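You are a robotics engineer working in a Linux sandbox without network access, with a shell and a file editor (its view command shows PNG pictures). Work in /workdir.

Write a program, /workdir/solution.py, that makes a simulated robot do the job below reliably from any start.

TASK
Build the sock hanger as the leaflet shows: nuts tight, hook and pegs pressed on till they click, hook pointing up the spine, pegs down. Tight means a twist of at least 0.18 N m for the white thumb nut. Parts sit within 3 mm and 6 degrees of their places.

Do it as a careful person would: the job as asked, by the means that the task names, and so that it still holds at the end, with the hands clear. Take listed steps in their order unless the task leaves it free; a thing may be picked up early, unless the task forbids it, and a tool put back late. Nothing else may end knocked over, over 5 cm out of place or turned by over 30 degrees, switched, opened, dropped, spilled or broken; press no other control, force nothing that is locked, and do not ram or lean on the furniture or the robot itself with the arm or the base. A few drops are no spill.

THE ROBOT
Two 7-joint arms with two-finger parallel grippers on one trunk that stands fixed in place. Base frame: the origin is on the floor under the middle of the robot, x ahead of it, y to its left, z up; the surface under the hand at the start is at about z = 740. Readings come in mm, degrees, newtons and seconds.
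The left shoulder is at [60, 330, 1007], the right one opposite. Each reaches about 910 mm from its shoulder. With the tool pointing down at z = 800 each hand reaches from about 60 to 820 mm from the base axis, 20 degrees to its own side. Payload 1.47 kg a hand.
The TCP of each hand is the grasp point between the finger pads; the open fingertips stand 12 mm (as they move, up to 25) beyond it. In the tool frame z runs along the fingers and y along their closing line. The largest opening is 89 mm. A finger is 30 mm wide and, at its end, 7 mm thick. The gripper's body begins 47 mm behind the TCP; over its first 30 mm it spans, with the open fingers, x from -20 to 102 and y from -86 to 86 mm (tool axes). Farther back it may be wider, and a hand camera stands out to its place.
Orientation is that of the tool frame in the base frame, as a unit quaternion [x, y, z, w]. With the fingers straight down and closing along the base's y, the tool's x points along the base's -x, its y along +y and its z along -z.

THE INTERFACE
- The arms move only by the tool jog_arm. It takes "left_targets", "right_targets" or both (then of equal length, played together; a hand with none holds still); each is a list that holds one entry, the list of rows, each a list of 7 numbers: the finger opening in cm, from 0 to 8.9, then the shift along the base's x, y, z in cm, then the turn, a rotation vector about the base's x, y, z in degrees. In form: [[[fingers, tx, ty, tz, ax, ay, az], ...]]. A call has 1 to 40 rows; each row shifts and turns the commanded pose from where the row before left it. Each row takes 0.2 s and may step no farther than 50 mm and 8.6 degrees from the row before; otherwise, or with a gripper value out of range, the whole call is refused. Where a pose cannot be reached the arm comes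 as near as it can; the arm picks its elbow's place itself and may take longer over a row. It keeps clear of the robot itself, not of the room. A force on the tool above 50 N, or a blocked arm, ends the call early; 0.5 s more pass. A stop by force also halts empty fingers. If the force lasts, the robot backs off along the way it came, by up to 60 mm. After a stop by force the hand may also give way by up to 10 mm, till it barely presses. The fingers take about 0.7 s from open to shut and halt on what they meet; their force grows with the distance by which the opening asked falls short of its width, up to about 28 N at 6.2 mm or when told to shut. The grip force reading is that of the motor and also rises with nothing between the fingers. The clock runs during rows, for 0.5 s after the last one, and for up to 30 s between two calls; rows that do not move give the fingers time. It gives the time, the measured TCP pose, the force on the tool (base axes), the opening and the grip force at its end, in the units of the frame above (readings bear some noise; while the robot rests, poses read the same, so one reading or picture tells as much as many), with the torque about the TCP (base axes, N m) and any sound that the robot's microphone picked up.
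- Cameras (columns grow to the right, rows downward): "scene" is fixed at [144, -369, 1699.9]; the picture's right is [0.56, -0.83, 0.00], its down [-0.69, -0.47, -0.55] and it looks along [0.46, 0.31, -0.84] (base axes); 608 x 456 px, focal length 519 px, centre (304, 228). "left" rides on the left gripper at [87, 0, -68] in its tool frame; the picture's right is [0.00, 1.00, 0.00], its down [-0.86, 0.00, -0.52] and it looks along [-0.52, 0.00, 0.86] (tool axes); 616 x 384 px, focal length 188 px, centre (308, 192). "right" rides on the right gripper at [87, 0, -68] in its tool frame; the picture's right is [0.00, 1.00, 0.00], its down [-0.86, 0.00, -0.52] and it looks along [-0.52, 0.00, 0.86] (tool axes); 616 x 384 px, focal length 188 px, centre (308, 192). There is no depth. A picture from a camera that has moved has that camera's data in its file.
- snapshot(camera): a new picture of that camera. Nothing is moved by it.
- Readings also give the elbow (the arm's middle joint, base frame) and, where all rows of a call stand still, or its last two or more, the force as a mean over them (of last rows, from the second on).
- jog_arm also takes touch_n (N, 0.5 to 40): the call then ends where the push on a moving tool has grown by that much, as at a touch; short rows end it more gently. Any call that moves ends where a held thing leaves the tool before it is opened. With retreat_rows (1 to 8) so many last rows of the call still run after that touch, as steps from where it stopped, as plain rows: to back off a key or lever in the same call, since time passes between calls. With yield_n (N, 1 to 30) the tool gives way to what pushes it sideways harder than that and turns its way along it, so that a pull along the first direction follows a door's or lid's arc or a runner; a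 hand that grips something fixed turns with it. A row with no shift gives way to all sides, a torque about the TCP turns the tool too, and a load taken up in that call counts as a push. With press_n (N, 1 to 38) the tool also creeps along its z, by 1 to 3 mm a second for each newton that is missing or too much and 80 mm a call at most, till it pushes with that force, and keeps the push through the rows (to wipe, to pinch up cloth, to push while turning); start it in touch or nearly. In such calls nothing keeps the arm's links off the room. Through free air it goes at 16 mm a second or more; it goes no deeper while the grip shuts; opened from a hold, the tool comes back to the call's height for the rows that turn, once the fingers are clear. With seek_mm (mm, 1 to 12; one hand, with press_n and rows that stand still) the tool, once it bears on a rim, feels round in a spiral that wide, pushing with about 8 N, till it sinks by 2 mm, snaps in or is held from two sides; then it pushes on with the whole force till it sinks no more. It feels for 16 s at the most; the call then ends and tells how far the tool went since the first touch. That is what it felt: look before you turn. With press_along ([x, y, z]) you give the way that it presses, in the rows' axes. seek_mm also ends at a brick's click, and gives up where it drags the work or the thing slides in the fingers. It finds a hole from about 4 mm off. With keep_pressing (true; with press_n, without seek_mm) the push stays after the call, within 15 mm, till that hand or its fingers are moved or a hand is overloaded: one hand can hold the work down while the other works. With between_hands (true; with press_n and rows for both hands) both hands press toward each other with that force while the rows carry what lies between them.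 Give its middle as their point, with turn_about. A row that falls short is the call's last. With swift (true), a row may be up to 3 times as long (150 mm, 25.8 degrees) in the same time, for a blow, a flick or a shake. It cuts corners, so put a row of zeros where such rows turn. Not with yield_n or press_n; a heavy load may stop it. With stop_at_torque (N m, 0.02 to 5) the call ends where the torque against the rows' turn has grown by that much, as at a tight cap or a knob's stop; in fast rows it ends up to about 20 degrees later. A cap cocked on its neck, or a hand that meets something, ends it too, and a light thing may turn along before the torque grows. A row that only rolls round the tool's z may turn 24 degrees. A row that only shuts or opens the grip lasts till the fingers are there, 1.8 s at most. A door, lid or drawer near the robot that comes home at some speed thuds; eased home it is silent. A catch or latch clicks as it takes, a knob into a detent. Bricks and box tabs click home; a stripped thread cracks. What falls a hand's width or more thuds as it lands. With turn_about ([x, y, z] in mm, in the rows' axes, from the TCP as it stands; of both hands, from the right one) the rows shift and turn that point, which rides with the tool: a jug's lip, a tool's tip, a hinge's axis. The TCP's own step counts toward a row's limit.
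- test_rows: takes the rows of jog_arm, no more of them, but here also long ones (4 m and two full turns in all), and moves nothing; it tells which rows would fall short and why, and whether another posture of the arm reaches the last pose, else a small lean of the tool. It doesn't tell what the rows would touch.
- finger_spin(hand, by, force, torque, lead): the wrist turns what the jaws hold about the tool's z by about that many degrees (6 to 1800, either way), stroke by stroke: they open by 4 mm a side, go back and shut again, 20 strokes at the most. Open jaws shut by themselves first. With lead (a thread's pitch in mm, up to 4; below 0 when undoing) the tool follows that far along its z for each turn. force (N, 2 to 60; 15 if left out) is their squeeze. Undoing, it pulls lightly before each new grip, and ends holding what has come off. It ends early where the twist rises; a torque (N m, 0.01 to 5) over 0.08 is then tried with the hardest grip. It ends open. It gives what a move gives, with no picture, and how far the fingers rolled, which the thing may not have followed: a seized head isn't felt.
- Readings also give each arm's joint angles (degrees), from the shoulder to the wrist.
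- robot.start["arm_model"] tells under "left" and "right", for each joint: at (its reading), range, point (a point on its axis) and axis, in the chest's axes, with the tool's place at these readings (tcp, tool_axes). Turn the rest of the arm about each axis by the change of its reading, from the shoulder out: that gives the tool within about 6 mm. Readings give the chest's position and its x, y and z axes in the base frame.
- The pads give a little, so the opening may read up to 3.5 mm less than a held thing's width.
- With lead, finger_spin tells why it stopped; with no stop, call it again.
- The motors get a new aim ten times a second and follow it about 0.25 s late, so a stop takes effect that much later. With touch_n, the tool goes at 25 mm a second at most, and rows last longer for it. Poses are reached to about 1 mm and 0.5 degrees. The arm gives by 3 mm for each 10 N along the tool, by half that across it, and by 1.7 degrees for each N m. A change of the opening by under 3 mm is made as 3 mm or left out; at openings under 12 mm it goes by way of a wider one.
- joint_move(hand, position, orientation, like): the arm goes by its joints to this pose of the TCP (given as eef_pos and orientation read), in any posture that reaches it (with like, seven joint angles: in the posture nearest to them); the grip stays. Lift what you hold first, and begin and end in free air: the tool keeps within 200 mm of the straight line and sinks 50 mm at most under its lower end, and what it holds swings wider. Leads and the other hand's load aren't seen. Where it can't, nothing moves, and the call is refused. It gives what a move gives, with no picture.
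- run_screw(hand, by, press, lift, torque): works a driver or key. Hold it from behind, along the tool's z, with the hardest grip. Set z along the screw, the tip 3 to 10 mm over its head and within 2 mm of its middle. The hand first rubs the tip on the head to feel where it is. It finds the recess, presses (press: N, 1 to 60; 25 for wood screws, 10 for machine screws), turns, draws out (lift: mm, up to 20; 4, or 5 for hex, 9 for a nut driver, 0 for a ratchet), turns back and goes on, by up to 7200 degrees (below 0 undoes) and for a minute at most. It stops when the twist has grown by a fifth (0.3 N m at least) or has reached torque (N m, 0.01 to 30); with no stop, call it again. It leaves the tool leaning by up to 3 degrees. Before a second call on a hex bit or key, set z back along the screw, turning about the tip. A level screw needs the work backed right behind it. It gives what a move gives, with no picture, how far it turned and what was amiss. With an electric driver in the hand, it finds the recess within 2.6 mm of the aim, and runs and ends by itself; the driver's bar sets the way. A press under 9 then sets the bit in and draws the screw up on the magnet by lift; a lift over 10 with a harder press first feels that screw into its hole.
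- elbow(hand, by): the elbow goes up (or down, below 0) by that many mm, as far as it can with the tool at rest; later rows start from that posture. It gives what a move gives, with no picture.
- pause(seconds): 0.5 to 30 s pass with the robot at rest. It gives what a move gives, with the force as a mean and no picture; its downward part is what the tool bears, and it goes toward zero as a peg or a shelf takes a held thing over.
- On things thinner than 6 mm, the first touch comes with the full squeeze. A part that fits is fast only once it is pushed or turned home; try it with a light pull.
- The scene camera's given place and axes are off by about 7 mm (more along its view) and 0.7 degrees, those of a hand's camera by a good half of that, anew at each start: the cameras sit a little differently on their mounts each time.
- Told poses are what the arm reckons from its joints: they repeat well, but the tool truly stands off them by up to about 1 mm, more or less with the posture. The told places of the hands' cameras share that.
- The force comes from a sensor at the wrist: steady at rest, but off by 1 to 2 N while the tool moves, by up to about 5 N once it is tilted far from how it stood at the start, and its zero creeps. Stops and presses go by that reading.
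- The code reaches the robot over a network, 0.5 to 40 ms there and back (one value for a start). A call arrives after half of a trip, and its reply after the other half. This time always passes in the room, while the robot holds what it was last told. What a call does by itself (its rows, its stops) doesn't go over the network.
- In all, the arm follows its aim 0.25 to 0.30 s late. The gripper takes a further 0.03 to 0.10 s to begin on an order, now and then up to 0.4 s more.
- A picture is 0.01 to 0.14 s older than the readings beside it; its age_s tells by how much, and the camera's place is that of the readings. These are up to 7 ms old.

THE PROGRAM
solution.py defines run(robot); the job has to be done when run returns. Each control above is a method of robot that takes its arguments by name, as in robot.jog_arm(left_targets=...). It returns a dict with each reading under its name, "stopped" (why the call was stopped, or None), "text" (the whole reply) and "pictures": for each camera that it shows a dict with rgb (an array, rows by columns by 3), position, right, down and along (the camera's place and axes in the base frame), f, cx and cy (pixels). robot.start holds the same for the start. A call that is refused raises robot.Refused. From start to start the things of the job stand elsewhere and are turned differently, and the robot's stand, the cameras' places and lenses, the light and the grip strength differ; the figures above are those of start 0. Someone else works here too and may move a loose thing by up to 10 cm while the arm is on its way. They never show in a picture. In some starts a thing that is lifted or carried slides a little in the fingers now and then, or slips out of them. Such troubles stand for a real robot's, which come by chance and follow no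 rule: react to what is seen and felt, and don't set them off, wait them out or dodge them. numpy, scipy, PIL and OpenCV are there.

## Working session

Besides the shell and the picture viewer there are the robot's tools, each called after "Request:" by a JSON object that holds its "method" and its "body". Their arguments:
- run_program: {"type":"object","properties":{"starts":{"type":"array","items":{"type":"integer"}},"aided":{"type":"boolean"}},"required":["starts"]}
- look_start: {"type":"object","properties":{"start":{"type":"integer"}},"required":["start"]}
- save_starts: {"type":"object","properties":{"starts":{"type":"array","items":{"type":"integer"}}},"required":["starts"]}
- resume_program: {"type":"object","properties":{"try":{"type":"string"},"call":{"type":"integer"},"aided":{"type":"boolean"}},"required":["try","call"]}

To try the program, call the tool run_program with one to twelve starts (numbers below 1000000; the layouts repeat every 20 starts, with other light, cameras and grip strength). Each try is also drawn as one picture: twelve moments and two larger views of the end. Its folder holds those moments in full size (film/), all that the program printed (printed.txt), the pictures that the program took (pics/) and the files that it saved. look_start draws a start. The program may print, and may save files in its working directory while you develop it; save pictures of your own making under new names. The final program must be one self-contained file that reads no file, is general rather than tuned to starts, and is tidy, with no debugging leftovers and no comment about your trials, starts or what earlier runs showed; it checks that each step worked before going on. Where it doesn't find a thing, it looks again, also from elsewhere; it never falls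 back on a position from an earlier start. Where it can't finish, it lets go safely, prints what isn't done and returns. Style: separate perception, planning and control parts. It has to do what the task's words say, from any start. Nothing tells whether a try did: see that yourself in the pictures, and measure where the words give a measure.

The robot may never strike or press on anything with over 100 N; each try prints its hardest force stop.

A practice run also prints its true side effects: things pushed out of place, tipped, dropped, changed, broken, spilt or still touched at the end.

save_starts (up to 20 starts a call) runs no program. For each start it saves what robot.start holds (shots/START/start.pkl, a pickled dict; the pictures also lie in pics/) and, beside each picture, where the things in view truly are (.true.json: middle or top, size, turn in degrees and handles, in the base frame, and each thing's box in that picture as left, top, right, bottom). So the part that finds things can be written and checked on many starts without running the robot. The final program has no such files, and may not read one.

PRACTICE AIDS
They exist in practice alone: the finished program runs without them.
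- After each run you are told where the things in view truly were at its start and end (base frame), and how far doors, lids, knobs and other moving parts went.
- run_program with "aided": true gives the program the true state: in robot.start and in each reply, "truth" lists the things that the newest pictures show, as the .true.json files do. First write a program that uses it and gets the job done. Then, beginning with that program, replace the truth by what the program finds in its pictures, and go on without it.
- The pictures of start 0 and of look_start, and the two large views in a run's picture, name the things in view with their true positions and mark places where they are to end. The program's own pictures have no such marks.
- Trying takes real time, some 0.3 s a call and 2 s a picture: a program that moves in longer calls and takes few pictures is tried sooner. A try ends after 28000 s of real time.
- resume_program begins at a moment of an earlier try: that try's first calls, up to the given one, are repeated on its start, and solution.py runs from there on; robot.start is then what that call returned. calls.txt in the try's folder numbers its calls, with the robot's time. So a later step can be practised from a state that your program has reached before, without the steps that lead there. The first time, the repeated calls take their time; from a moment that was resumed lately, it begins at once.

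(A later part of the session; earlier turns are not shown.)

```bash
cd /workdir; cat src/20_parts.py src/40_planning.py
```

```text
# ======================================================================================================
# The kit: every part is a union of convex solids, in its own frame with z = 0 where it lies flat
# ======================================================================================================

BOARD_THICKNESS = 10.0
STUD_Y = {'short': 26.0, 'long': -62.0}
HOOK_PIN_Y = 68.0
PIN_X = {'short': (48.0, 104.0), 'long': (36.0, 85.0, 134.0)}
PIN_Y = -15.0
BAR_HALF_LENGTH = {'short': 114.0, 'long': 144.0}
HUB_HEIGHT, BEAM_HEIGHT = 14.0, 11.8

Solid = namedtuple('Solid', 'corners is_hole', defaults=[False])


def arc(x, y, radius, start=0.0, end=360.0, count=16):
    angles = np.radians(np.linspace(start, end, count, endpoint=end - start < 360))
    return np.c_[x + radius * np.cos(angles), y + radius * np.sin(angles)]


def rounded(x0, x1, y0, y1, r, count=5):
    return np.vstack([arc(x1 - r, y1 - r, r, 0, 90, count), arc(x0 + r, y1 - r, r, 90, 180, count),
                      arc(x0 + r, y0 + r, r, 180, 270, count), arc(x1 - r, y0 + r, r, 270, 360, count)])


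def prism(outline, z0, z1):
    return Solid(np.vstack([np.c_[outline, np.full(len(outline), z)] for z in (z0, z1)]))


def block(x0, x1, y0, y1, z0, z1):
    return prism([(x0, y0), (x1, y0), (x1, y1), (x0, y1)], z0, z1)


def lathe(x, y, profile, count=16):
    """A round solid from (radius, z) pairs."""
    grown = 1 + 3.3 / count ** 2
    return Solid(np.vstack([np.c_[arc(x, y, r * grown, count=count), np.full(count, z)] for r, z in profile]))


def bore(x, y, radius, z0, z1):
    """The dark mouths of a hole."""
    return [lathe(x, y, [(radius, low), (radius, high)])._replace(is_hole=True)
            for low, high in ((z0 - 0.02, z0 + 0.5), (z1 - 0.5, z1 + 0.02))]


def tube(path, z, radius):
    steps = np.diff(path, axis=0)
    steps /= np.linalg.norm(steps, axis=1)[:, None]
    ways = np.vstack([steps[:1], steps[:-1] + steps[1:], steps[-1:]])
    ways /= np.linalg.norm(ways, axis=1)[:, None]
    out, high = arc(0, 0, radius, count=12).T
    rings = [np.c_[p[0] - out * way[1], p[1] + out * way[0], z + high] for p, way in zip(path, ways)]
    return [Solid(np.vstack(rings[i:i + 2])) for i in range(len(steps))]


def spine_solids():
    solids = [prism(rounded(-11, 11, -78, 78, 6), 0, 4), lathe(0, HOOK_PIN_Y, [(2.7, 2), (2.7, 15.7), (1.9, 16.7)], 12)]
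    for y in STUD_Y.values():
        solids += [block(-11, 11, y + side * 9.3, y + side * 12.6, 2, 7.3) for side in (-1, 1)]
        solids.append(lathe(0, y, [(4, 2), (4, 25.4), (2.4, 27)]))
    return solids


def bar_solids(kind):
    solids = [block(-22, 22, -9, 9, 5, HUB_HEIGHT), *bore(0, 0, 4.3, 5, HUB_HEIGHT)]
    section = rounded(-6, 6, 0, BEAM_HEIGHT, 1.5, 2)
    tab = np.vstack([[(-6, -4), (6, -4)], arc(-1, -16, 5, 180, 270, 4), arc(1, -16, 5, 270, 360, 4)])
    for side in (-1, 1):
        solids.append(block(side * 11.5, side * 22, -9, 9, 0, 6))
        solids.append(Solid(np.vstack([np.c_[np.full(len(section), side * x), section]
                                       for x in (20, BAR_HALF_LENGTH[kind])])))
        for x in side * np.array(PIN_X[kind]):
            solids += [prism(tab + (x, 0), 0, 2.3), lathe(x, PIN_Y, [(2.35, 2), (2.35, 11.2)], 12)]
    return solids


def peg_solids():
    solids = [lathe(0, 0, [(6.3, 2.4), (6.3, 11.2)]), *bore(0, 0, 2.4, 2.4, 11.2),
              block(-2.3, 2.3, -26.4, -5, 4.5, 9.2)]
    handle = np.array([(6.4, -11.8), (9.7, -11.8), (6.1, -37.6), (3.35, -30.8)])
    jaw = np.array([(3.35, -30.8), (6.1, -37.6), (5.9, -47.4), (3.3, -58), (-0.1, -58), (-0.1, -36.4)])
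    return solids + [prism(outline * (side, 1), 0, 11) for outline in (handle, jaw) for side in (-1, 1)]


def hook_solids():
    path = np.vstack([[(0, 15)], arc(0, 47.7, 23, -89.5, 204.5, 13)])
    return [lathe(0, 0, [(9.05, 5.8), (9.05, 16)], 20), *bore(0, 0, 3.05, 5.8, 16),
            block(-4.55, 4.55, 7, 15.9, 6.5, 12.7), *tube(path, 4.8, 4.66)]


def nut_solids():
    return [lathe(0, 0, [(8.5, 0), (8.5, 4.3)], 20), lathe(0, 0, [(13.9, 4), (13.7, 15.6), (12.1, 18)], 24),
            bore(0, 0, 4.2, 0, 18)[0]]


class Shape:
    """A part's model: what hides what, where its edges show, and points on it for tests of clearance."""

    def __init__(self, colour, solids, weight_at):
        self.colour, self.weight_at = colour, np.array(weight_at, float)
        self.bodies = [solid.corners for solid in solids if not solid.is_hole]
        planes, self.first_plane, shade, samples = [], [], [], []
        for solid in solids:
            hull = ConvexHull(solid.corners)
            faces = hull.equations[np.unique(hull.equations.round(3), axis=0, return_index=True)[1]]
            self.first_plane.append(len(planes))
            planes += list(faces)
            shade += [0.0 if solid.is_hole else 1.0] * len(faces)
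            samples += self._edge_samples(hull)
        self.planes, self.shade = np.array(planes, np.float32), np.array(shade)
        self.owner = np.searchsorted(self.first_plane, np.arange(len(planes)), 'right') - 1
        self.points, self.tangent, self.normal_a, self.normal_b, self.length = map(np.array, zip(*samples))
        self.sharp = (self.normal_a * self.normal_b).sum(1) < 0.75
        self.cloud = self.points[np.unique((self.points / 3).round(), axis=0, return_index=True)[1]]
        corners = np.vstack(self.bodies)
        hull = ConvexHull(corners - self.weight_at)
        self.hull, self.sides = corners[hull.vertices], hull.equations
        self.middle = (corners.min(0) + corners.max(0)) / 2
        self.radius = np.linalg.norm(self.hull - self.middle, axis=1).max()

    @staticmethod
    def _edge_samples(hull, spacing=1.5):
        samples, normals = [], hull.equations[:, :3]
        for face, (corners, neighbours) in enumerate(zip(hull.simplices, hull.neighbors)):
            for opposite, other in enumerate(neighbours):
                if other > face and normals[face] @ normals[other] < 0.9995:
                    a, b = hull.points[np.delete(corners, opposite)]
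                    length = np.linalg.norm(b - a)
                    count = max(1, round(length / spacing))
                    samples += [(a + (b - a) * (i + 0.5) / count, (b - a) / length, normals[face], normals[other],
                                 length / count) for i in range(count)]
        return samples

    def settled(self, pose):
        """The attitude that the part takes when let go on the ground: it tips onto the side under its weight."""
        down = -pose[2, :3]
        for _ in range(12):
            down = self.sides[np.argmin(self.sides[:, :3] @ down / self.sides[:, 3]), :3]
        return pose_of((0, 0, 0), Rotation.align_vectors([-UP], [pose[:3, :3] @ down])[0].as_matrix() @ pose[:3, :3])

    def cast(self, eye, rays):
        """For each ray the distance to the first hit and the plane that it hits."""
        slope = rays.astype(np.float32) @ self.planes[:, :3].T
        slope[slope == 0] = 1e-9
        depth = -(self.planes[:, :3] @ eye.astype(np.float32) + self.planes[:, 3]) / slope
        enters = np.where(slope < 0, depth, -np.inf)
        near = np.maximum.reduceat(enters, self.first_plane, axis=1)
        far = np.minimum.reduceat(np.where(slope > 0, depth, np.inf), self.first_plane, axis=1)
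        near[(near > far) | (near < 0)] = np.inf
        return near.min(1), np.where(self.owner == near.argmin(1)[:, None], enters, -np.inf).argmax(1)

    def edges(self, eye, up):
        """The edge samples that show: index, way to the darker or outer side, whether outline, seen length."""
        ray = self.points - eye
        distance = np.linalg.norm(ray, axis=1)
        ray /= distance[:, None]
        front_a, front_b = (ray * self.normal_a).sum(1) < 0, (ray * self.normal_b).sum(1) < 0
        side = np.cross(ray, self.tangent)
        size = np.linalg.norm(side, axis=1)
        index = np.flatnonzero(((front_a != front_b) | (front_a & self.sharp)) & (size > 0.3))
        ray, distance, size, side = ray[index], distance[index], size[index], side[index] / size[index, None]
        aside = side * (0.25 / distance)[:, None]
        depth, plane = self.cast(eye, np.vstack([ray + aside, ray - aside]))
        tone = self.shade[plane] * (0.4 + 0.6 * np.clip(self.planes[plane, :3] @ up, 0, 1))
        tone = np.where(np.isfinite(depth), tone, -1).reshape(2, -1)
        behind = depth.reshape(2, -1).min(0) - distance
        shows = (behind > -2.6) & (behind < 3) & (np.abs(tone[0] - tone[1]) > 0.3)
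        side *= np.sign(tone[1] - tone[0])[:, None]
        return index[shows], side[shows], tone.min(0)[shows] < 0, (self.length[index] * size)[shows]


SHAPES = {
    'spine': Shape('white', spine_solids(), (0, -3, 4)),
    'hook': Shape('white', hook_solids(), (2, 36, 6)),
    'nut': Shape('white', nut_solids(), (0, 0, 10)),
    'long': Shape('teal', bar_solids('long'), (0, -1, 6)),
    'short': Shape('teal', bar_solids('short'), (0, -1, 6)),
    'peg': Shape('pink', peg_solids(), (0, -29, 6)),
}
COLOURS = ('pink', 'teal', 'white')

Seat = namedtuple('Seat', 'name kind parent place')

LEAFLET = [Seat('spine', 'spine', None, np.eye(4)),
           *(Seat(f'{bar} bar', bar, 'spine', shifted(y=y)) for bar, y in STUD_Y.items()),
           *(Seat(f'nut of the {bar} bar', 'nut', 'spine', shifted(y=STUD_Y[bar], z=HUB_HEIGHT))
             for bar in ('long', 'short')),
           Seat('hook', 'hook', 'spine', shifted(y=HOOK_PIN_Y)),
           *(Seat(f'peg {number} of the {bar} bar', 'peg', f'{bar} bar', shifted(x, PIN_Y)) for bar in PIN_X
             for number, x in enumerate(sorted(side * x for x in PIN_X[bar] for side in (-1, 1)), 1))]

# How high over its seat a part is when it bears on the top of its pin, and when it has slid on as far as it goes.
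Fit = namedtuple('Fit', 'entry rest')
FITS = {'short': Fit(22, 0), 'long': Fit(22, 0), 'nut': Fit(13, 7.2), 'hook': Fit(11, 2), 'peg': Fit(9.5, 1.5)}
# Where the fingertips press a part on, and how far they are open: the hook's pin comes up between them.
PRESSES = {'hook': ((0, 0, 18), 9.0), 'peg': ((0, -9, 12.5), 0.0)}


@dataclass(eq=False)
class Part:
    kind: str
    pose: np.ndarray
    blur: float = np.inf        # mm per pixel of the sharpest picture that it was fitted to
    examined: bool = False      # whether a close look has told which way up and round it lies

    @property
    def shape(self):
        return SHAPES[self.kind]

    @property
    def middle(self):
        return apply(self.pose, self.shape.middle)

    @property
    def cloud(self):
        return apply(self.pose, self.shape.cloud)

    @property
    def hull(self):
        return apply(self.pose, self.shape.hull)

    @property
    def bodies(self):
        return [apply(self.pose, body) for body in self.shape.bodies]

    def at(self, pose):
        return replace(self, pose=pose)


# ======================================================================================================
# Planning
# ======================================================================================================

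HEADROOM = 46.0         # hands and what they carry travel this far above the board
ELBOW_ROOM = 20.0       # parts lie this far apart, so that a finger fits between them
RELAY_COST = 6.0        # of laying a part down and taking it anew
X, Y, Z = np.eye(3)

# A grip: the point between the pads, their closing line, the part's width there, how far the tips reach below.
# Each kind's first grip is the one that it is built in with; the others serve to move it or to turn it over.
Grip = namedtuple('Grip', 'point across width below')
Hold = namedtuple('Hold', 'hand grip stance opening width held cost fits', defaults=[False])
Release = namedtuple('Release', 'cost pitch tilt')


def bar_grips(kind):
    between_tabs = np.mean(PIN_X[kind][:2])
    return [Grip((0, 0, 11), Y, 18, 3), Grip((0, 0, 7), Z, 14, 5),
            *(Grip((side * between_tabs, 0, 7), Y, 12, 4) for side in (-1, 1)),
            *(Grip((side * PIN_X[kind][0], -16, 1.2), X, 12, 5) for side in (-1, 1))]


GRIPS = {
    'spine': [Grip((0, -18, 3), X, 22, 2.2), *(Grip((0, y, 5), X, 22, 3.5) for y in STUD_Y.values()),
              Grip((0, STUD_Y['short'], 20), Y, 8, 6)],
    'short': bar_grips('short'),
    'long': bar_grips('long'),
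    'nut': [*(Grip((0, 0, 10), direction(angle), 27, 5) for angle in range(0, 180, 15)), Grip((0, 0, 9), Z, 18, 6)],
    'hook': [Grip((0, 0, 11), X, 18, 5), Grip((0, 47.7, 5), X, 55.3, 3.5)],
    'peg': [Grip((0, -13, 5.5), X, 19, 4), Grip((0, -26, 6), Y, 64.3, 6), Grip((0, -44, 5.5), X, 12, 4),
            Grip((0, -30, 5.5), Z, 11.2, 6)],
}
# The tool's pitch, and where across the pads the part is held: when the tool leans, at their lower corner.
LEANS = ((0, 0), (0, -9), (0, 9), (15, -8), (-15, 8), (30, -10), (-30, 10), (42, -10))
CLEARING = {hand: Stance(np.array([470.0, 190.0 * side, TABLE_Z + 300]), 0.0, 0.0) for hand, side in SIDE.items()}


def cheapest(candidates, surcharge):
    """Of (cost, choice) pairs the choice that costs least with its surcharge; None if all of those are endless."""
    least, best = np.inf, None
    for cost, choice in sorted(candidates, key=lambda candidate: candidate[0]):
        if cost >= least:
            break
        if (total := cost + surcharge(choice)) < least:
            least, best = total, choice
    return best


def hand_points(stance, opening, held=None):
    """Points on the gripper and on what it holds, the latter given in the tool frame."""
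    points = gripper_skin(round(opening))
    return apply(stance.pose, np.vstack([points, held.cloud[::5], held.hull]) if held else points)


def clearance(stance, opening, points):
    """The least distance of the points from the gripper."""
    if not len(points):
        return np.inf
    local, boxes = apply(inverse(stance.pose), points)[:, None], gripper_boxes(opening)
    return np.linalg.norm(np.maximum(np.maximum(boxes[:, 0] - local, local - boxes[:, 1]), 0), axis=2).min()


def clouds_near(scene, spot, but):
    near = [part.cloud for part in scene.parts if part is not but and gap(part.middle, spot) < part.shape.radius + 130]
    return np.vstack(near + [np.zeros((0, 3))])


def effort(scene, hand, stance):
    """Like the arm's strain, but also one where the forearm is about to touch a wall."""
    return max(strain(hand, stance), (48 - scene.bench.room_for_arm(stance)) / 38)


def hardship(scene, hand, stance, opening, held=None):
    """What it costs the hand to work in that stance; endless if it can't."""
    worst = effort(scene, hand, stance)
    if worst < 1 and strain(hand, stance.raised(HEADROOM)) < 1.4:
        if scene.bench.room(hand_points(stance, opening, held)) > 10:
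            return 1.5 * worst
    return np.inf


def is_feasible(scene, hand, stance, opening):
    return hardship(scene, hand, stance, opening) < np.inf


def holds(scene, part, grips, leans, skews=(0,)):
    """All ways for either hand to take the part, clear of everything else; fingers that close askew swing it round."""
< truncated lines 320-422 >
...old(scene, part, pose, bias))]
    if ranked:
        return min(ranked, key=lambda entry: entry[0])[1], pose
    for part in wanted:
        if not part.examined:
            return part, pose
        for other in in_the_way(scene, part.kind, part.pose):
            if other is not part and best_hold(scene, other, None, bias):
                return other, None
    return None, None


def free_ground(scene, part, site):
    """A map of how much room a part laid there would have; the edge of the board leaves none."""
    bench, taken = scene.bench, np.zeros(GRID_SIZE, np.uint8)
    seated = [Part(seat.kind, seat_pose(scene, seat, site)) for seat in LEAFLET]
    for other in seated + [other for other in scene.parts if other is not part]:
        fill(taken, (other.hull[:, :2] - GRID_CORNER) / GRID_CELL, 1)
    cells = grid_points(bench.table_z)
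    off_board = outside(bench.board, cells)
    standing = np.min([outside(planes, cells) for planes in bench.leaflets + bench.walls], axis=0)
    on_table = np.minimum(np.minimum(off_board - 5, -outside(bench.table, cells) - 20), standing - 80)
    support = np.where(off_board < 0, ELBOW_ROOM - 6 - off_board, on_table)
    return np.minimum(GRID_CELL * cv2.distanceTransform(1 - taken, cv2.DIST_L2, 5), support)


def resting_place(scene, part, hold, site, goal):
    """The stance in which the hand lays the part down, handy for taking it on to `goal`; None if there is none."""
    bench, room, (_, pitch, tilt) = scene.bench, free_ground(scene, part, site), release(hold)
    spots = grid_points(bench.board_z)[::5, ::5][room[::5, ::5] > 12]
    next_hands = [hand for hand in SIDE if gap(goal, SHOULDER[hand]) < 700] or list(SIDE)
    awkward = np.min([np.abs(np.linalg.norm((spots - SHOULDER[hand])[:, :2], axis=1) - 510)
                      + np.maximum(0, -SIDE[hand] * spots[:, 1]) / 2 for hand in next_hands], axis=0)
    spot_cost = (np.linalg.norm(spots - goal, axis=1) / 300 + np.linalg.norm(spots - part.middle, axis=1) / 600
                 + np.maximum(0, awkward - 140) / 15 + 2 * (outside(bench.board, spots) > 0))
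    ranked = []
    for facing in range(-180, 180, 15):
        lying = hold.held.at(Stance((0, 0, 0), facing, pitch).pose @ hold.held.pose)
        outline = np.unique(((lying.cloud - lying.middle)[:, :2] / 6).round(), axis=0) * 6
        cells = ((spots[:, None, :2] + outline - GRID_CORNER) / GRID_CELL).round().astype(int)
        ease = room[cells[..., 1].clip(0, GRID_SIZE[0] - 1), cells[..., 0].clip(0, GRID_SIZE[1] - 1)].min(1)
        askew = abs(wrapped(bearing(lying.pose[:3, 2 if 40 < tilt < 140 else 1]) - bench.ahead))
        cost = (spot_cost + np.maximum(0, 35 - ease) / 10 + 5 * (ease < ELBOW_ROOM) + max(0, askew - 45) / 25
                + abs(wrapped(facing - hold.stance.facing)) / 360)
        lowest = hand_points(Stance((0, 0, 0), facing, pitch), hold.grip.width, hold.held)[:, 2].min()
        places = (spots - lying.middle) * (1, 1, 0) + UP * (bench.ground_z(spots) - lowest)[:, None]
        ranked += [(cost[i], Stance(places[i], facing, pitch)) for i in np.flatnonzero(ease > 12)]

    def surcharge(stance):
        cost = hardship(scene, hold.hand, stance, hold.opening, hold.held)
        is_free = cost < np.inf and clearance(stance, hold.opening, clouds_near(scene, stance.position, but=part)) > 6
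        return 1.5 * cost if is_free else np.inf

    return cheapest(ranked, surcharge)


def in_the_way(scene, kind, pose, margin=ELBOW_ROOM - 3):
    """The loose parts that lie where a part of this kind is to go."""
    place = cKDTree(apply(pose, SHAPES[kind].cloud)[:, :2])
    return [part for part in scene.loose if place.query(part.cloud[:, :2])[0].min() < margin]


def site_cost(scene, site):
    """How ill a pose of the spine suits the job: all seats have to be on the board and within reach."""
    unbuilt = Scene(scene.bench)
    seated = [Part(seat.kind, seat_pose(unbuilt, seat, site)) for seat in LEAFLET]
    cost = abs(wrapped(bearing(site[:3, 1]) - scene.bench.ahead)) / 10
    for part in seated:
        overhang = outside(scene.bench.board, part.hull).max()
        spans = {hand: gap(part.pose[:3, 3], SHOULDER[hand]) + max(0, -SIDE[hand] * part.pose[1, 3] - 150) * 4
                 for hand in SIDE}
        if overhang > 12 or min(spans.values()) > 700:
            return np.inf
        nearby = [other.middle[1] for other in scene.loose_ones(part.kind)] or [0]
        handy = spans['left' if np.median(nearby) > 0 else 'right']
        cost += max(0, overhang + 4) / 20 + min(max(0, handy - 670) / 40, 1)
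    return cost


def choose_site(scene):
    """The pose of the spine, hook away from the robot, at which the fewest parts have to be cleared away."""
    bench, order = scene.bench, [seat.kind for seat in LEAFLET]
    unbuilt = Scene(bench)
    plan = [cKDTree(apply(seat_pose(unbuilt, seat, np.eye(4)), SHAPES[seat.kind].cloud)[:, :2]) for seat in LEAFLET]
    ranked = []
    for x, y in product(range(380, 700, 8), range(-120, 121, 12)):
        site = level(x, y, bench.board_z, bench.ahead - 90)
        if (cost := site_cost(scene, site)) < np.inf:
            for part in scene.loose:
                local = apply(inverse(site), part.cloud[::6])[:, :2]
                earlier = plan[:order.index(part.kind)] if np.abs(local).min(0).max() < 180 else []
                if any(seat.query(local)[0].min() < ELBOW_ROOM for seat in earlier):
                    cost += 2 if part.kind in PIN_X else 1
            ranked.append((cost + x / 200 + abs(y) / 200, x, y))
    if not ranked:
        raise Setback('the board has no place within reach to build on')
    return level(*min(ranked)[1:], bench.board_z, bench.ahead - 90)


def viewpoint(scene, target, at_hand, merit_of):
    """The hand and stance for a close picture of the target; `merit_of` may favour some places of the camera."""
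    ranked = []
    sight_lines = [np.array([right, down, 1]) for right in (0, 0.6, -0.6) for down in (-0.15, -0.55)]
    for hand, swing, pitch, lift in product(SIDE, range(-120, 121, 30), (0, -25, 20, 40), (0, 40, 80)):
        stance = Stance(np.zeros(3), heading(hand, target) + swing, pitch)
        stance = stance.raised(scene.bench.board_z + HEADROOM + lift - hand_points(stance, 0)[:, 2].min())
        camera = stance.pose @ CAMERA
        for line in sight_lines:
            sight = camera[:3, :3] @ line
            eye = target + sight * (camera[2, 3] - target[2]) / sight[2]
            blur = np.sum((eye - target) ** 2) / (eye - target)[2] / 188
            cost = blur + abs(pitch) / 200 + abs(swing) / 400 + gap(eye, SHOULDER[hand]) / 1000 - merit_of(eye)
            ranked.append((cost + 0.4 * (hand != at_hand), (hand, stance.moved(eye - camera[:3, 3]))))
    best = cheapest(ranked, lambda choice: hardship(scene, *choice, opening=10))
    if best is None:
        raise Setback('no camera gets near enough')
    return best


def side_views(part):
    """Two merits of a camera's place: for looking at the part aslant from one of its long sides, and from the other."""
    middle, length = part.middle, bearing(part.pose[:3, 0 if part.kind in PIN_X else 1])
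    return [lambda eye, across=direction(length + side): 3 * min(unit(eye - middle) @ across, 0.7)
            for side in (-90, 90)]


def parking_stance(scene, hand):
    """Out of the other hand's way, and far enough ahead that the elbow doesn't swing back and out to a wall."""
    stances = [Stance(np.array([490.0, y * SIDE[hand], TABLE_Z + 250]), 0.0, 0.0) for y in range(400, 279, -20)]
    return next((stance for stance in stances if scene and scene.bench.room_for_arm(stance) > 50), stances[-1])


def way_in(hand, start):
    """The way to the parking stance; a hand that starts far out may be behind the end of a wall, and goes round it."""
    parking = parking_stance(None, hand)
    beyond = max(0, SIDE[hand] * (start.position[1] - parking.position[1]))
    back = start.moved(-X * min(beyond / 5, 30))
    return back, back.moved(-Y * SIDE[hand] * beyond), parking


def survey_stances(hand):
    return [Stance.placing(CAMERA[:3, 3], (x, y * SIDE[hand], TABLE_Z + 350), 0.0, pitch)
            for x, y, pitch in ((530, 285, 15), (530, 100, 15), (670, 100, 30), (670, 285, 30))]


def search_spots(scene):
    """Spots all over the table, in an order that is quick to visit."""
    spots = grid_points(scene.bench.board_z)[::55, 20::50]
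    spots[1::2] = spots[1::2, ::-1]
    return [spot for spot in spots.reshape(-1, 3) if outside(scene.bench.table, spot) < 0 < scene.bench.room(spot)]


def probing_stance(scene, hand):
    """The shut fingertips on a bare spot of the board."""
    spots = grid_points(scene.bench.board_z)[::5, ::5].reshape(-1, 3)
    taken = cKDTree(np.vstack([part.cloud for part in scene.parts] + [np.zeros((1, 3))]))
    room = np.minimum(taken.query(spots)[0], -outside(scene.bench.board, spots))
    spot = spots[np.argmax(np.minimum(room, 45) - np.linalg.norm(spots[:, :2] - (520, 100 * SIDE[hand]), axis=1) / 25)]
    return Stance.placing((0, 0, fingertip(0)), spot, heading(hand, spot))


def calibration_tours(scene, hand, targets):
    """Sets of stances that show some of the targets from three sides, the richest first."""
    ranked = []
    for target in targets:
        ahead, above = heading(hand, target.middle), target.middle + UP * 145
        tour = [Stance.placing(CAMERA[:3, 3], above + direction(ahead + swing) * beyond, ahead + swing)
                for swing, beyond in ((-95, 15), (0, 15), (0, 90), (95, 15))]
        if all(is_feasible(scene, hand, stance, 0) for stance in tour):
            company = sum(gap(other.middle, target.middle) < 120 for other in targets)
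            ranked.append((gap(target.middle, (500, 100 * SIDE[hand])) / 120 - min(company, 4), tour))
    return [tour for _, tour in sorted(ranked, key=lambda entry: entry[0])]


def holding_stance(scene, hand, kind, work):
    """The edge of the shut fingertips on the hand's own end of a bar, leaning away from the work; None if too far."""
    bar = scene.built[f'{kind} bar'].pose
    outward = bar[:3, 0] * np.sign(bar[1, 0]) * SIDE[hand]
    spot = bar[:3, 3] + outward * (BAR_HALF_LENGTH[kind] - 6) + UP * BEAM_HEIGHT
    away = bearing(outward + unit(spot - work.position))
    stances = [Stance.placing((FINGER_HALF_WIDTH, 0, fingertip(0)), spot, away + swing, -25.0)
               for swing in (0, 10, -10, 20, -20, 30, -30)]
    return next((stance for stance in stances if is_feasible(scene, hand, stance, 0)), None)


def two_handed_roles(scene, kind, stance_of):
    """The hand that pins a bar of the hanger and the one that works, in the stance that `stance_of` gives it."""
    roles = [(holder, worker) for holder, worker in (('right', 'left'), ('left', 'right'))
             if holding_stance(scene, holder, kind, stance_of(worker))
             and is_feasible(scene, worker, stance_of(worker), 0)]
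    if not roles:
        raise Setback('the hands cannot both get at the hanger')
    return min(roles, key=lambda role: gap(stance_of(role[1]).position, SHOULDER[role[1]]) - 60 * (role[1] == 'left'))


def spinning_stance(place, hand):
    """The fingers round a nut, wherever it is on its thread."""
    return Stance.placing((0, 0, fingertip(28)), apply(place, (0, 0, 10.5)), heading(hand, place[:3, 3]))


def pressing_stance(scene, part, hands):
    """The hand and stance with which a hook or peg is pressed on."""
    point, opening = PRESSES[part.kind]
    stance = Stance.placing((0, 0, fingertip(opening)), apply(part.pose, point), bearing(part.pose[:3, 1]))
    for hand in hands:
        if is_feasible(scene, hand, stance, opening):
            return hand, stance, opening
    raise Setback('no hand can press there')


def overseeing_stance(scene):
    """The hand and stance whose camera looks along the spine and sees the bars from end to end."""
    spine = scene.built['spine'].pose
    stance = Stance.placing(CAMERA[:3, 3], apply(spine, (0, 40, 165)), bearing(spine[:3, 1]))
    return min(SIDE, key=lambda hand: effort(scene, hand, stance) + gap(stance.position, SHOULDER[hand]) / 1000), stance


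def squaring_stance(scene):
    """The fingers round the spine between its bars."""
    grip, spine = GRIPS['spine'][0], scene.built['spine'].pose
    return Stance.placing((0, 0, fingertip(grip.width) - grip.below), apply(spine, grip.point), bearing(spine[:3, 1]))


def between(hand, start, goal):
    """Stances along a straight move, rolling the way round that the wrist allows."""
    swing = heading(hand, goal.position) - heading(hand, start.position)
    turn = wrist_roll(hand, goal) - wrist_roll(hand, start) + swing
    count = 2 + int(max(gap(start.position, goal.position) / 30, abs(turn) / 12, abs(goal.pitch - start.pitch) / 12))
    return [Stance(start.position + share * (goal.position - start.position), start.facing + share * turn,
                   start.pitch + share * (goal.pitch - start.pitch)) for share in np.linspace(0, 1, count)]


def detours(first, last):
    """Ways from one stance to another, as the stops in between: straight, or turning upright at a spot nearer by."""
    yield []
    for back, inward in ((0, 0), (70, 0), (140, 0), (70, 100), (140, 200)):
        ends = [stance.position - (back, np.clip(stance.position[1], -inward, inward), 0) for stance in (last, first)]
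        for spot in (*ends, np.mean(ends, axis=0)):
            arrival, departure = first._replace(position=spot), last._replace(position=spot)
            yield [arrival, departure]
            yield [arrival._replace(pitch=0), departure._replace(pitch=0)]


def route(scene, hand, start, goal, opening, held=None):
    """Stances that lead up from the start, over everything, round leaflet and walls, and down to the goal."""
    turn = abs(wrapped(goal.facing - start.facing)) + abs(goal.pitch - start.pitch)
    if gap(start.position, goal.position) < 12 and turn < 10:
        return [goal]
    floor = scene.bench.board_z + HEADROOM

    def lifted(stance):
        return stance.raised(max(0, floor - hand_points(stance, opening, held)[:, 2].min()))

    first, last = lifted(start), lifted(goal)
    bearable = max(0.7, effort(scene, hand, first), effort(scene, hand, last)) + 0.1
    best = None
    for way in detours(first, last):
        stops = [first, *map(lifted, way), last]
        steps = [step for a, b in zip(stops, stops[1:]) for step in between(hand, a, b)]
        swept = np.vstack([hand_points(step, opening, held) for step in steps])
        room = min(scene.bench.room(swept), 12)
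        score = room - 20 * max(0, max(effort(scene, hand, step) for step in steps) - bearable)
        if best is None or score > best[0] + 2:
            best = score, room, [stop.raised(max(0, floor - 8 - swept[:, 2].min())) for stop in stops]
        if best[0] > 9:
            break
    if best[1] < -5:
        raise Setback('there is no free way')
    return best[2] + [goal]
```

```bash
cd /workdir; cat src/50_control.py
```

```text
# ======================================================================================================
# Control
# ======================================================================================================

HARDEST_PRESS, FRAME_WEIGHT = 45.0, 1.2         # N
NUT_TORQUE, NUT_LEAD = 0.25, 1.25


class Link:
    """The robot, its latest readings, and how many clicks it has heard."""

    def __init__(self, robot):
        self.robot, self.readings, self.clicks = robot, dict(robot.start), 0

    def call(self, control, **arguments):
        """Runs a control and returns why it was stopped, or None."""
        try:
            reply = getattr(self.robot, control)(**arguments)
        except self.robot.Refused as refusal:
            raise Refusal(f'the robot refused a call ({refusal})') from refusal
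        self.readings.update(reply)
        self.clicks += any(sound in str(reply.get('heard')) for sound in ('snap', 'click'))
        return reply['stopped']


class Hand:
    """One arm with its gripper and camera. Each move starts from the measured pose, so errors don't add up."""

    def __init__(self, link, name):
        self.link, self.name = link, name
        self.model = link.readings['arm_model'][name]
        self.opening = min(self.width, 89.0)
        self.mount = np.zeros(6)        # how the camera sits off its told place
        self.hold = None

    def read(self, quantity):
        return self.link.readings[f'{self.name}_{quantity}']

    @property
    def pose(self):
        return pose_of(self.read('eef_pos'), Rotation.from_quat(self.read('orientation')).as_matrix())

    @property
    def stance(self):
        return Stance.near(self.pose)

    @property
    def width(self):
        return self.read('gripper_width')

    @property
    def push(self):
        return self.read('ft_force')[2]

    @property
    def load(self):
        """The part between the fingers, in the base frame."""
        return self.hold.held.at(self.pose @ self.hold.held.pose) if self.hold else None

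    @property
    def has_its_load(self):
        return self.hold is not None and self.hold.grip.width - 4 < self.width < self.hold.width + 3

    @property
    def bodies(self):
        return [apply(self.pose, corners_of(box)) for box in gripper_boxes(self.width)]

    def picture(self):
        self.link.call('snapshot', camera=self.name)
        return Picture(self.link.readings['pictures'][self.name], self.mount, self.bodies[:FINGER_BOXES])

    def row(self, shift=(0, 0, 0), turn=(0, 0, 0)):
        return [float(value) for value in (self.opening / 10, *np.divide(shift, 10), *turn)]

    def jog(self, rows, **options):
        """Plays the rows and returns why they were stopped, or None."""
        for first in range(0, len(rows), 40):
            if stopped := self.link.call('jog_arm', **{f'{self.name}_targets': [rows[first:first + 40]]}, **options):
                return stopped
        return None

    def rows_through(self, stances, step=45.0):
        """Straight rows through the stances, rolling the way round that the last joint allows."""
        rows, pose = [], self.pose
        roll_by_pitch = wrapped(posture(self.name, self.stance).roll - wrist_roll(self.name, self.stance))
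        roll = SIDE[self.name] * self.read('joint angles')[6] - roll_by_pitch
        for goal in stances:
            if goal is not stances[-1] and np.abs(goal.pose - pose)[:3].max(0) @ (50, 50, 50, 1) < 3:
                continue
            rows += [self.row()] * bool(rows)       # a halt, so that the corner isn't cut
            start = Stance.near(pose)
            swing = heading(self.name, goal.position) - heading(self.name, start.position)
            turn = wrapped(goal.facing - start.facing)
            turn = min((turn - 360, turn, turn + 360), key=lambda angle: abs(roll + angle - swing))
            roll += turn - swing
            shift, lean = goal.position - start.position, goal.pitch - start.pitch
            count = int(np.ceil(max(np.linalg.norm(shift) / step, np.hypot(turn, lean) / 8, 1)))
            for share in np.arange(1, count + 1) / count:
                ahead = Stance(start.position + share * shift, start.facing + share * turn,
                               start.pitch + share * lean).pose
                spin = Rotation.from_matrix(ahead[:3, :3] @ pose[:3, :3].T).as_rotvec(degrees=True)
                rows.append(self.row(ahead[:3, 3] - pose[:3, 3], spin * min(1, 8.5 / (np.linalg.norm(spin) + 1e-9))))
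                pose = ahead
        return rows

    def is_at(self, stance, within, askew=2.0):
        error = inverse(stance.pose) @ self.pose
        return (np.linalg.norm(error[:3, 3]) <= within
                and np.degrees(Rotation.from_matrix(error[:3, :3]).magnitude()) <= askew)

    def move(self, *stances, within=3.0):
        """Goes through free air, and makes up for what it misses of the last stance."""
        for way in (stances, stances[-1:], stances[-1:]):
            if stopped := self.jog(self.rows_through(way) + [self.row()]):
                raise Setback(f'the {self.name} hand was {stopped}')
            if self.is_at(stances[-1], within):
                return
        if not self.is_at(stances[-1], within + 4, askew=4):
            raise Setback(f'the {self.name} hand falls short')

    def rise(self, height):
        self.move(self.stance.raised(height))

    def drift(self):
        """How far the joints are from their easy angles, and how far the tool would stray on their way there."""
        now, easy = self.read('joint angles'), easy_joints(self.name, self.model, self.stance)
        way = np.array([tool_pose(self.model, angles)[:3, 3] for angles in np.linspace(now, easy, 7)])
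        return np.abs(easy - now)[2:].max(), np.linalg.norm(way - way[0], axis=1).max()

    def lift_elbow(self):
        self.link.call('elbow', hand=self.name, by=300)

    def swing_to(self, stance):
        """Goes by the joints into the arm's easy posture."""
        if stopped := self.link.call('joint_move', hand=self.name, position=stance.position.tolist(),
                                     orientation=Rotation.from_matrix(stance.pose[:3, :3]).as_quat().tolist(),
                                     like=easy_joints(self.name, self.model, stance).tolist()):
            raise Setback(f'the {self.name} arm was {stopped}')

    def set_fingers(self, opening):
        self.opening = opening
        self.jog([self.row()])

    def feel_toward(self, goal, force=2.5, step=1.5):
        """Goes slowly until the tool touches something; returns how far above the goal it ends."""
        self.jog(self.rows_through([goal], step), touch_n=force)
        return self.pose[2, 3] - goal.position[2]

    def reach_down(self, stance):
        """Brings the open fingers down round something, from just above it."""
        self.move(stance.raised(22), within=1.5)
        if self.feel_toward(stance, force=4, step=4) > 3:
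            raise Setback('the fingers met something on their way down')

    def grasp(self, hold):
        """Takes a part from just above it and lifts it a little."""
        self.opening = hold.opening
        self.reach_down(hold.stance)
        offset = apply(inverse(self.pose), hold.stance.position) * (1, 0, 1)
        self.hold = hold._replace(held=hold.held.at(shifted(*offset) @ hold.held.pose))
        self.set_fingers(0)
        if not self.has_its_load:
            self.let_go()
            raise Setback('the fingers did not close on the part')
        self.rise(HEADROOM)

    def let_go(self):
        hold, self.hold = self.hold, None
        self.set_fingers(hold.opening)

    def set_down(self, stance):
        """Lowers the held part from just above the stance until it bears; returns how far above the stance."""
        self.move(stance.raised(7))
        return self.feel_toward(stance.raised(-3)) - 3

    def slip_on(self, goal, fit):
        """Lowers the held part over its pin, feeling round for the hole if need be; tells whether it is on."""
        self.move(goal.raised(fit.entry + 3), within=1.5)
        unloaded = self.push
        self.feel_toward(goal.raised(fit.rest - 3))
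        if self.pose[2, 3] > goal.position[2] + fit.rest + 3:
            self.jog([self.row()] * 5, press_n=5, seek_mm=4)
        return self.pose[2, 3] < goal.position[2] + fit.rest + 3 or self.has_caught(unloaded)

    def has_caught(self, unloaded):
        """Whether a light pull brings the hanger along, as it does with a nut that has slid down in the fingers."""
        stance = self.stance
        self.jog([self.row(UP * 9)] + [self.row()] * 5)
        if unloaded - self.push < FRAME_WEIGHT / 2:
            return False
        self.feel_toward(stance.raised(-2))
        return True

    def click_home(self, stance):
        """Presses down harder and harder until it clicks; tells whether it did."""
        self.move(stance.raised(4), within=1.5)
        way = -UP - 0.35 * direction(heading(self.name, stance.position))      # a pressing arm gives way outward
        clicks, zero, depth, stopped = self.link.clicks, self.push, 0.0, None
        while self.link.clicks == clicks and not stopped and self.push - zero < HARDEST_PRESS - 1.5 and depth < 50:
            step = min(6.0, (HARDEST_PRESS - self.push + zero) / 1.6)
            stopped = self.jog([self.row(way * step / 2)] * 2 + [self.row()])
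            depth += step
        if not stopped:
            self.jog([self.row(-way * depth / 3)] * 3)
        self.move(stance.raised(20))
        return self.link.clicks > clicks

    def hold_down(self, stance):
        """Pins the work to the board until the hand's next move."""
        self.move(stance.raised(6))
        self.jog([self.row()] * 5, press_n=10, press_along=[0, 0, -1], keep_pressing=True)
        if abs(self.pose[2, 3] - stance.position[2]) > 5:
            raise Setback('the finger missed the bar that it is to hold')

    def screw_down(self):
        """Spins the nut between the fingers; tells whether it came tight."""
        for _ in range(4):
            stopped = self.link.call('finger_spin', hand=self.name, by=1080, force=15, torque=NUT_TORQUE, lead=NUT_LEAD)
            self.opening = self.width
            if stopped:
                return 'torque asked' in stopped
        return False

    def wrench(self, angle, pivot):
        """Grips what is between the fingers, turns it about an upright line through the pivot, and lets go."""
        opening = self.opening
        self.set_fingers(0)
        self.jog([self.row(turn=UP * angle / 3)] * 3 + [self.row()] * 2, turn_about=(pivot - self.pose[:3, 3]).tolist())
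        self.set_fingers(opening)
```

```bash
cd /workdir; cat src/60_job.py
```

```text
# ======================================================================================================
# The job
# ======================================================================================================

TRIES_PER_STEP, MOVES_PER_SEAT = 10, 12
SQUARE_ENOUGH = 0.9     # degrees; this keeps the outermost pegs within about 2 mm of their places


class Builder:
    def __init__(self, robot):
        self.link = Link(robot)
        self.hands = {name: Hand(self.link, name) for name in SIDE}
        self.active = self.hands['right']
        self.scene = self.site = None
        self.done = set()               # the seats whose parts are fast
        self.failed_holds, self.failed_eyes = [], []
        self.is_upset = False

    # ---- Getting about and looking

    def steer(self, hand, goal):
        if self.scene is None:
            return hand.move(goal)
        held = hand.hold.held if hand.hold else None
        hand.move(*route(self.scene, hand.name, hand.stance, goal, max(hand.width, hand.opening), held))

    def ease(self, hand):
        """Brings an arm that has drifted out of its easy posture back into it; a great change is made high up."""
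        is_upright = abs(hand.stance.pitch) < 35
        angle, sway = hand.drift()
        with suppress(Refusal):
            if angle > 22 and (sway > 30 or not is_upright):
                hand.lift_elbow()
                angle, sway = hand.drift()
            if angle < (22 if is_upright else 80):
                return
            if sway < 30:
                hand.rise(sway + 10)
                return hand.swing_to(hand.stance)
            with suppress(Setback):
                self.steer(hand, CLEARING[hand.name])
            hand.swing_to(CLEARING[hand.name])

    def travel(self, hand, goal, opening=None):
        if opening is not None:
            hand.opening = opening
        self.ease(hand)
        self.steer(hand, goal)

    def park(self, hand):
        stance = parking_stance(self.scene, hand.name)
        if not hand.is_at(stance, within=20, askew=10):
            self.travel(hand, stance, opening=0)

    def go(self, name, goal, opening=None):
        """Brings one hand to the goal, once the other is out of its way."""
        for hand in self.hands.values():
            if hand.name != name:
                self.park(hand)
        self.active = self.hands[name]
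        self.travel(self.active, goal, opening)
        return self.active

    def look(self, hand):
        picture = hand.picture()
        self.scene.update(picture, hand.load)
        return picture

    def aim_at(self, spot, merit_of=lambda eye: 0.0):
        """Brings a camera close to the spot, but not to a place that its hand has failed to reach."""
        def merit_by_now(eye):
            return merit_of(eye) - 3 * sum(np.linalg.norm(eye - failed) < 50 for failed in self.failed_eyes)

        name, stance = viewpoint(self.scene, spot, self.active.name, merit_by_now)
        self.failed_eyes.append(apply(stance.pose, CAMERA[:3, 3]))
        hand = self.go(name, stance, opening=0)
        self.failed_eyes.pop()
        return hand

    def look_at(self, spot):
        return self.look(self.aim_at(spot))

    def survey(self):
        return [(name, self.go(name, stance, opening=0).picture()) for name in SIDE for stance in survey_stances(name)]

    def search_for(self, kind):
        """Looks the table over, from above and then from close by, until another loose part of that kind shows."""
        known = self.scene.loose_ones(kind)
        names = sorted(SIDE, key=lambda name: name != self.active.name)
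        views = [partial(self.go, name, stance, opening=0) for name in names for stance in survey_stances(name)]
        for take_view in views + [partial(self.aim_at, spot) for spot in search_spots(self.scene)]:
            with suppress(Setback):
                self.look(take_view())
            if any(part not in known for part in self.scene.loose_ones(kind)):
                return
        raise Setback('the part is nowhere to be seen')

    # ---- Getting to know the bench

    def map_out(self, pictures, board_z):
        self.scene = Scene(Bench(pictures, board_z))
        for picture in pictures:
            self.scene.update(picture)

    def probe_board(self, name):
        stance = probing_stance(self.scene, name)
        hand = self.go(name, stance.raised(25), opening=0)
        height = hand.feel_toward(stance.raised(-25), force=3)
        hand.rise(HEADROOM)
        if height < 2:
            raise Setback('the board is not where it shows')
        return self.scene.bench.board_z - 25 + height

    def calibrate_camera(self, name):
        targets = [part for part in self.scene.loose if part.kind != 'nut' and self.scene.bench.bears_level(part)]
        for tour in calibration_tours(self.scene, name, targets)[:5]:
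            pictures = [self.go(name, stance, opening=0).picture() for stance in tour]
            if (mount := calibrate(pictures, targets)) is not None:
                self.hands[name].mount = mount
                return pictures
        raise Setback(f'the {name} camera finds nothing to be checked against')

    def prepare(self):
        """Maps the bench, feels the height of the board, and finds how the cameras sit."""
        self.scene = None
        for hand in self.hands.values():
            hand.mount, hand.opening = np.zeros(6), 0
            hand.move(*way_in(hand.name, hand.stance))
        overview = self.survey()
        pictures = [picture for _, picture in overview]
        self.map_out(pictures, TABLE_Z + BOARD_THICKNESS)
        board_z = self.probe_board('right')
        self.map_out(pictures, board_z)
        close_ups = self.calibrate_camera('right') + self.calibrate_camera('left')
        for name, picture in overview:
            picture.pose = picture.told @ twisted(self.hands[name].mount)
        self.map_out(pictures, board_z)
        for picture in close_ups:
            self.scene.update(picture)
        self.site = choose_site(self.scene)

    # ---- Taking and laying down

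    def bias(self, hold):
        """Holds like one that failed cost more; the one that the hand is already over costs less."""
        def is_like(name, stance, within):
            return (name == hold.hand and gap(stance.position, hold.stance.position) < within
                    and abs(wrapped(stance.facing - hold.stance.facing)) < 20
                    and abs(stance.pitch - hold.stance.pitch) < 8)
        return (4 * sum(is_like(failed.hand, failed.stance, 8) for failed in self.failed_holds)
                + 0.4 * (hold.hand != self.active.name) - 0.6 * is_like(self.active.name, self.active.stance, 15))

    def examine(self, part, picture):
        """Finds out exactly how the part lies, beginning with a close picture of it."""
        if part.examined:
            fit([part], [picture], LYING, NARROW_SEARCH)
        elif not self.scene.lies_flat(part, picture):
            pictures = [picture] + [self.aim_at(part.middle, merit_of).picture() for merit_of in side_views(part)]
            if not self.scene.find_attitude(part, pictures):
                self.scene.loose.remove(part)

    def take(self, part, pose):
        """Picks the part up and returns the hand; None if a closer look calls for a new plan."""
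        seen_from = None
        for _ in range(5):
            hold = best_hold(self.scene, part, pose, self.bias)
            if hold is None and part.examined:
                return None
            if hold and seen_from and self.active.is_at(hold.stance.raised(HEADROOM), within=20, askew=25):
                break
            if hold:
                picture = self.look(self.go(hold.hand, hold.stance.raised(HEADROOM), hold.opening))
            else:
                picture = self.look_at(part.middle)
            stance = self.active.stance
            if part in self.scene.loose:
                self.examine(part, picture)
            if part not in self.scene.loose:
                return None
            seen_from = hold and self.active.is_at(stance, within=2)
        else:
            raise Setback('the part looks different from each side')
        self.failed_holds.append(hold)
        part.examined = False
        try:
            self.active.grasp(hold)
        finally:
            if self.active.hold:
                self.scene.loose.remove(part)
        self.failed_holds.pop()
        return self.active

    def lay_down(self, hand, goal):
        """Lays the held part on free ground, handy for taking it on to `goal`."""
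        stance = resting_place(self.scene, hand.load, hand.hold, self.site, goal)
        if stance is None:
            raise Setback('there is no room to lay the part down')
        self.go(hand.name, stance.raised(HEADROOM))
        hand.set_down(stance)
        part = hand.load
        hand.let_go()
        hand.rise(HEADROOM)
        self.scene.loose.append(self.scene.come_to_rest(part))

    # ---- Building

    def line_up(self, hand, seat):
        """The stance that seats the held part, from a picture that shows both it and the seat."""
        goal = stance_for(hand.hold.held, seat_pose(self.scene, seat, self.site), hand.name)
        for _ in range(4):
            self.go(hand.name, goal.raised(FITS[seat.kind].entry + 14))
            picture = hand.picture()
            held = hand.hold.held if seat.kind == 'nut' else refit_held(hand.hold.held, hand.pose, picture)
            if held is None or tilt_of(hand.pose @ held.pose) > 5:
                raise Setback('the part has shifted in the fingers')
            hand.hold = hand.hold._replace(held=held)
            self.scene.update(picture, hand.load)
            pose = self.scene.locate_seat(seat, picture.behind(hand.load.bodies))
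            if pose is None or in_the_way(self.scene, seat.kind, pose, margin=3):
                raise Setback('the seat is not to be seen or not free')
            before, goal = goal, stance_for(held, pose, hand.name)
            if gap(before.position, goal.position) < 6:
                return goal
        raise Setback('the seat does not stay put')

    def put_in(self, hand, seat):
        """Puts the held part in its seat, lets go, and checks that it lies right."""
        clicks = self.link.clicks
        if seat.parent is None:
            goal = stance_for(hand.hold.held, self.site, hand.name)
            self.go(hand.name, goal.raised(HEADROOM)).set_down(goal)
        elif not any(hand.slip_on(self.line_up(hand, seat), FITS[seat.kind]) for _ in range(2)):
            raise Setback('the part does not go on')
        self.scene.build_in(seat, level(*hand.load.pose[:2, 3], self.scene.bench.board_z, yaw_of(hand.load.pose)))
        hand.let_go()
        hand.rise(24)
        if self.link.clicks > clicks and seat.kind in PRESSES:
            self.done.add(seat.name)

    def check(self, seat, picture):
        """The seat's pose, if one of two looks shows its part lying right in it; else the part counts as loose."""
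        for is_second in (False, True):
            if is_second:
                picture = self.look_at(self.scene.built[seat.name].middle)
            if (place := self.scene.locate_seat(seat, picture)) is not None:
                distance, angle = self.scene.misfit(seat.kind, place, picture)
                if distance < 3 and angle < 4.5:
                    return place
        if place is None:
            raise Setback('the seat is not to be seen')
        self.done.discard(seat.name)
        self.scene.take_out(seat)
        raise Setback('the part does not lie right in its seat')

    @contextmanager
    def hanger_held_down(self, bar, stance_of, opening):
        """While one hand pins that bar, gives the other, which waits over its stance, and its picture."""
        holder, hand = (self.hands[name] for name in two_handed_roles(self.scene, bar, stance_of))
        stance = holding_stance(self.scene, holder.name, bar, stance_of(hand.name))
        self.go(hand.name, stance_of(hand.name).raised(HEADROOM), opening)
        self.travel(holder, stance.raised(HEADROOM), opening=0)
        holder.hold_down(stance)
        picture = hand.picture().behind(holder.bodies)
        self.scene.follow_assembly(picture)
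        yield hand, picture
        hand.rise(HEADROOM)
        holder.rise(HEADROOM)
        self.park(holder)

    def tighten(self, seat, picture):
        """Spins a nut tight. The other bar is the one pinned: a bar that bears the twist is clamped askew."""
        nut_pose = self.check(seat, picture)
        other_bar = next(bar for bar, y in STUD_Y.items() if y != seat.place[1, 3])
        with self.hanger_held_down(other_bar, partial(spinning_stance, nut_pose), opening=42) as (hand, picture):
            if (nut_pose := self.scene.locate_seat(seat, picture)) is None:
                raise Setback('the nut is not to be seen')
            hand.reach_down(spinning_stance(nut_pose, hand.name))
            is_tight = hand.screw_down()
        self.look(hand)
        if not is_tight:
            raise Setback('the nut does not come tight')

    def press_on(self, seat, picture):
        """Presses a hook or peg till it clicks; one that won't counts as loose, to be examined and put on anew."""
        for _ in range(2):
            part = Part(seat.kind, self.check(seat, picture))
            name, stance, opening = pressing_stance(self.scene, part, (self.active.name, *SIDE))
            if self.go(name, stance.raised(14), opening).click_home(stance):
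                return
            picture = self.look_at(part.middle)
        self.scene.take_out(seat)
        raise Setback('the part does not click')

    def fill(self, seat):
        for _ in range(MOVES_PER_SEAT):
            part, pose = next_part(self.scene, seat, self.site, self.bias)
            if part is None and self.scene.lacks(seat.kind):
                self.search_for(seat.kind)
            elif part is None:
                for part in self.scene.loose_ones(seat.kind):
                    part.examined = False
                raise Setback('no hand can get hold of the part')
            elif hand := self.take(part, pose):
                if hand.hold.fits:
                    return self.put_in(hand, seat)
                self.lay_down(hand, part.middle if pose is None else pose[:3, 3])
        raise Setback('no part gets to the seat')

    def build(self, seat):
        if seat.name in self.scene.built:
            picture = self.look_at(self.scene.built[seat.name].middle)
        else:
            self.fill(seat)
            picture = self.look(self.active)
        if seat.kind == 'nut':
            self.tighten(seat, picture)
        elif seat.kind in PRESSES and seat.name not in self.done:
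            self.press_on(seat, picture)
        elif seat.parent:
            self.check(seat, picture)
        self.done.add(seat.name)

    def square_up(self):
        """Turns the spine square to the long bar again, which swings on its stud when the nuts are tightened.

        The arms give way before the bar slips under its nut; what one round loses that way, the next one adds.
        """
        turn = before = 0.0
        for _ in range(6):
            swing = self.scene.swing_of('long', self.look(self.go(*overseeing_stance(self.scene), opening=60)))
            if swing is None:
                raise Setback('the hanger is not to be seen')
            if abs(swing) < SQUARE_ENOUGH:
                return
            lost = np.sign(turn) * (turn - (before - swing))
            turn, before = swing + np.sign(swing) * np.clip(lost, 1, 4), swing
            with self.hanger_held_down('long', lambda name: squaring_stance(self.scene), opening=36) as (hand, _):
                hand.reach_down(squaring_stance(self.scene))
                hand.wrench(turn, apply(self.scene.built['spine'].pose, (0, STUD_Y['long'], 0)))
        print('The long bar may be left a little out of square.')

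    def recover(self):
        """Brings the hands up, lays down what they hold, and looks at what has happened."""
        for hand in self.hands.values():
            if not hand.has_its_load:
                hand.hold = None
            if hand.pose[2, 3] < self.scene.bench.board_z + HEADROOM + 20:
                hand.rise(HEADROOM)
        hand = self.active
        if hand.hold:
            self.lay_down(hand, hand.load.middle)
        self.look(hand)

    def withdraw(self):
        for hand in self.hands.values():
            self.park(hand)

    def attempt(self, what, step):
        for _ in range(TRIES_PER_STEP):
            try:
                if self.is_upset:
                    self.recover()
                self.is_upset = False
                step()
                return True
            except Setback as setback:
                self.is_upset = self.site is not None
                print(f'{what}: {setback}')
        return False

    def run(self):
        if self.attempt('bench', self.prepare):
            for seat in LEAFLET:
                if not self.attempt(seat.name, partial(self.build, seat)) and seat.kind != 'peg':
                    break
            else:
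                self.attempt('long bar', self.square_up)
        self.attempt('hands', self.withdraw)
        undone = [seat.name for seat in LEAFLET if seat.name not in self.done]
        print('Not done: ' + ', '.join(undone) if undone else 'The sock hanger is built.')


def run(robot):
    Builder(robot).run()
```

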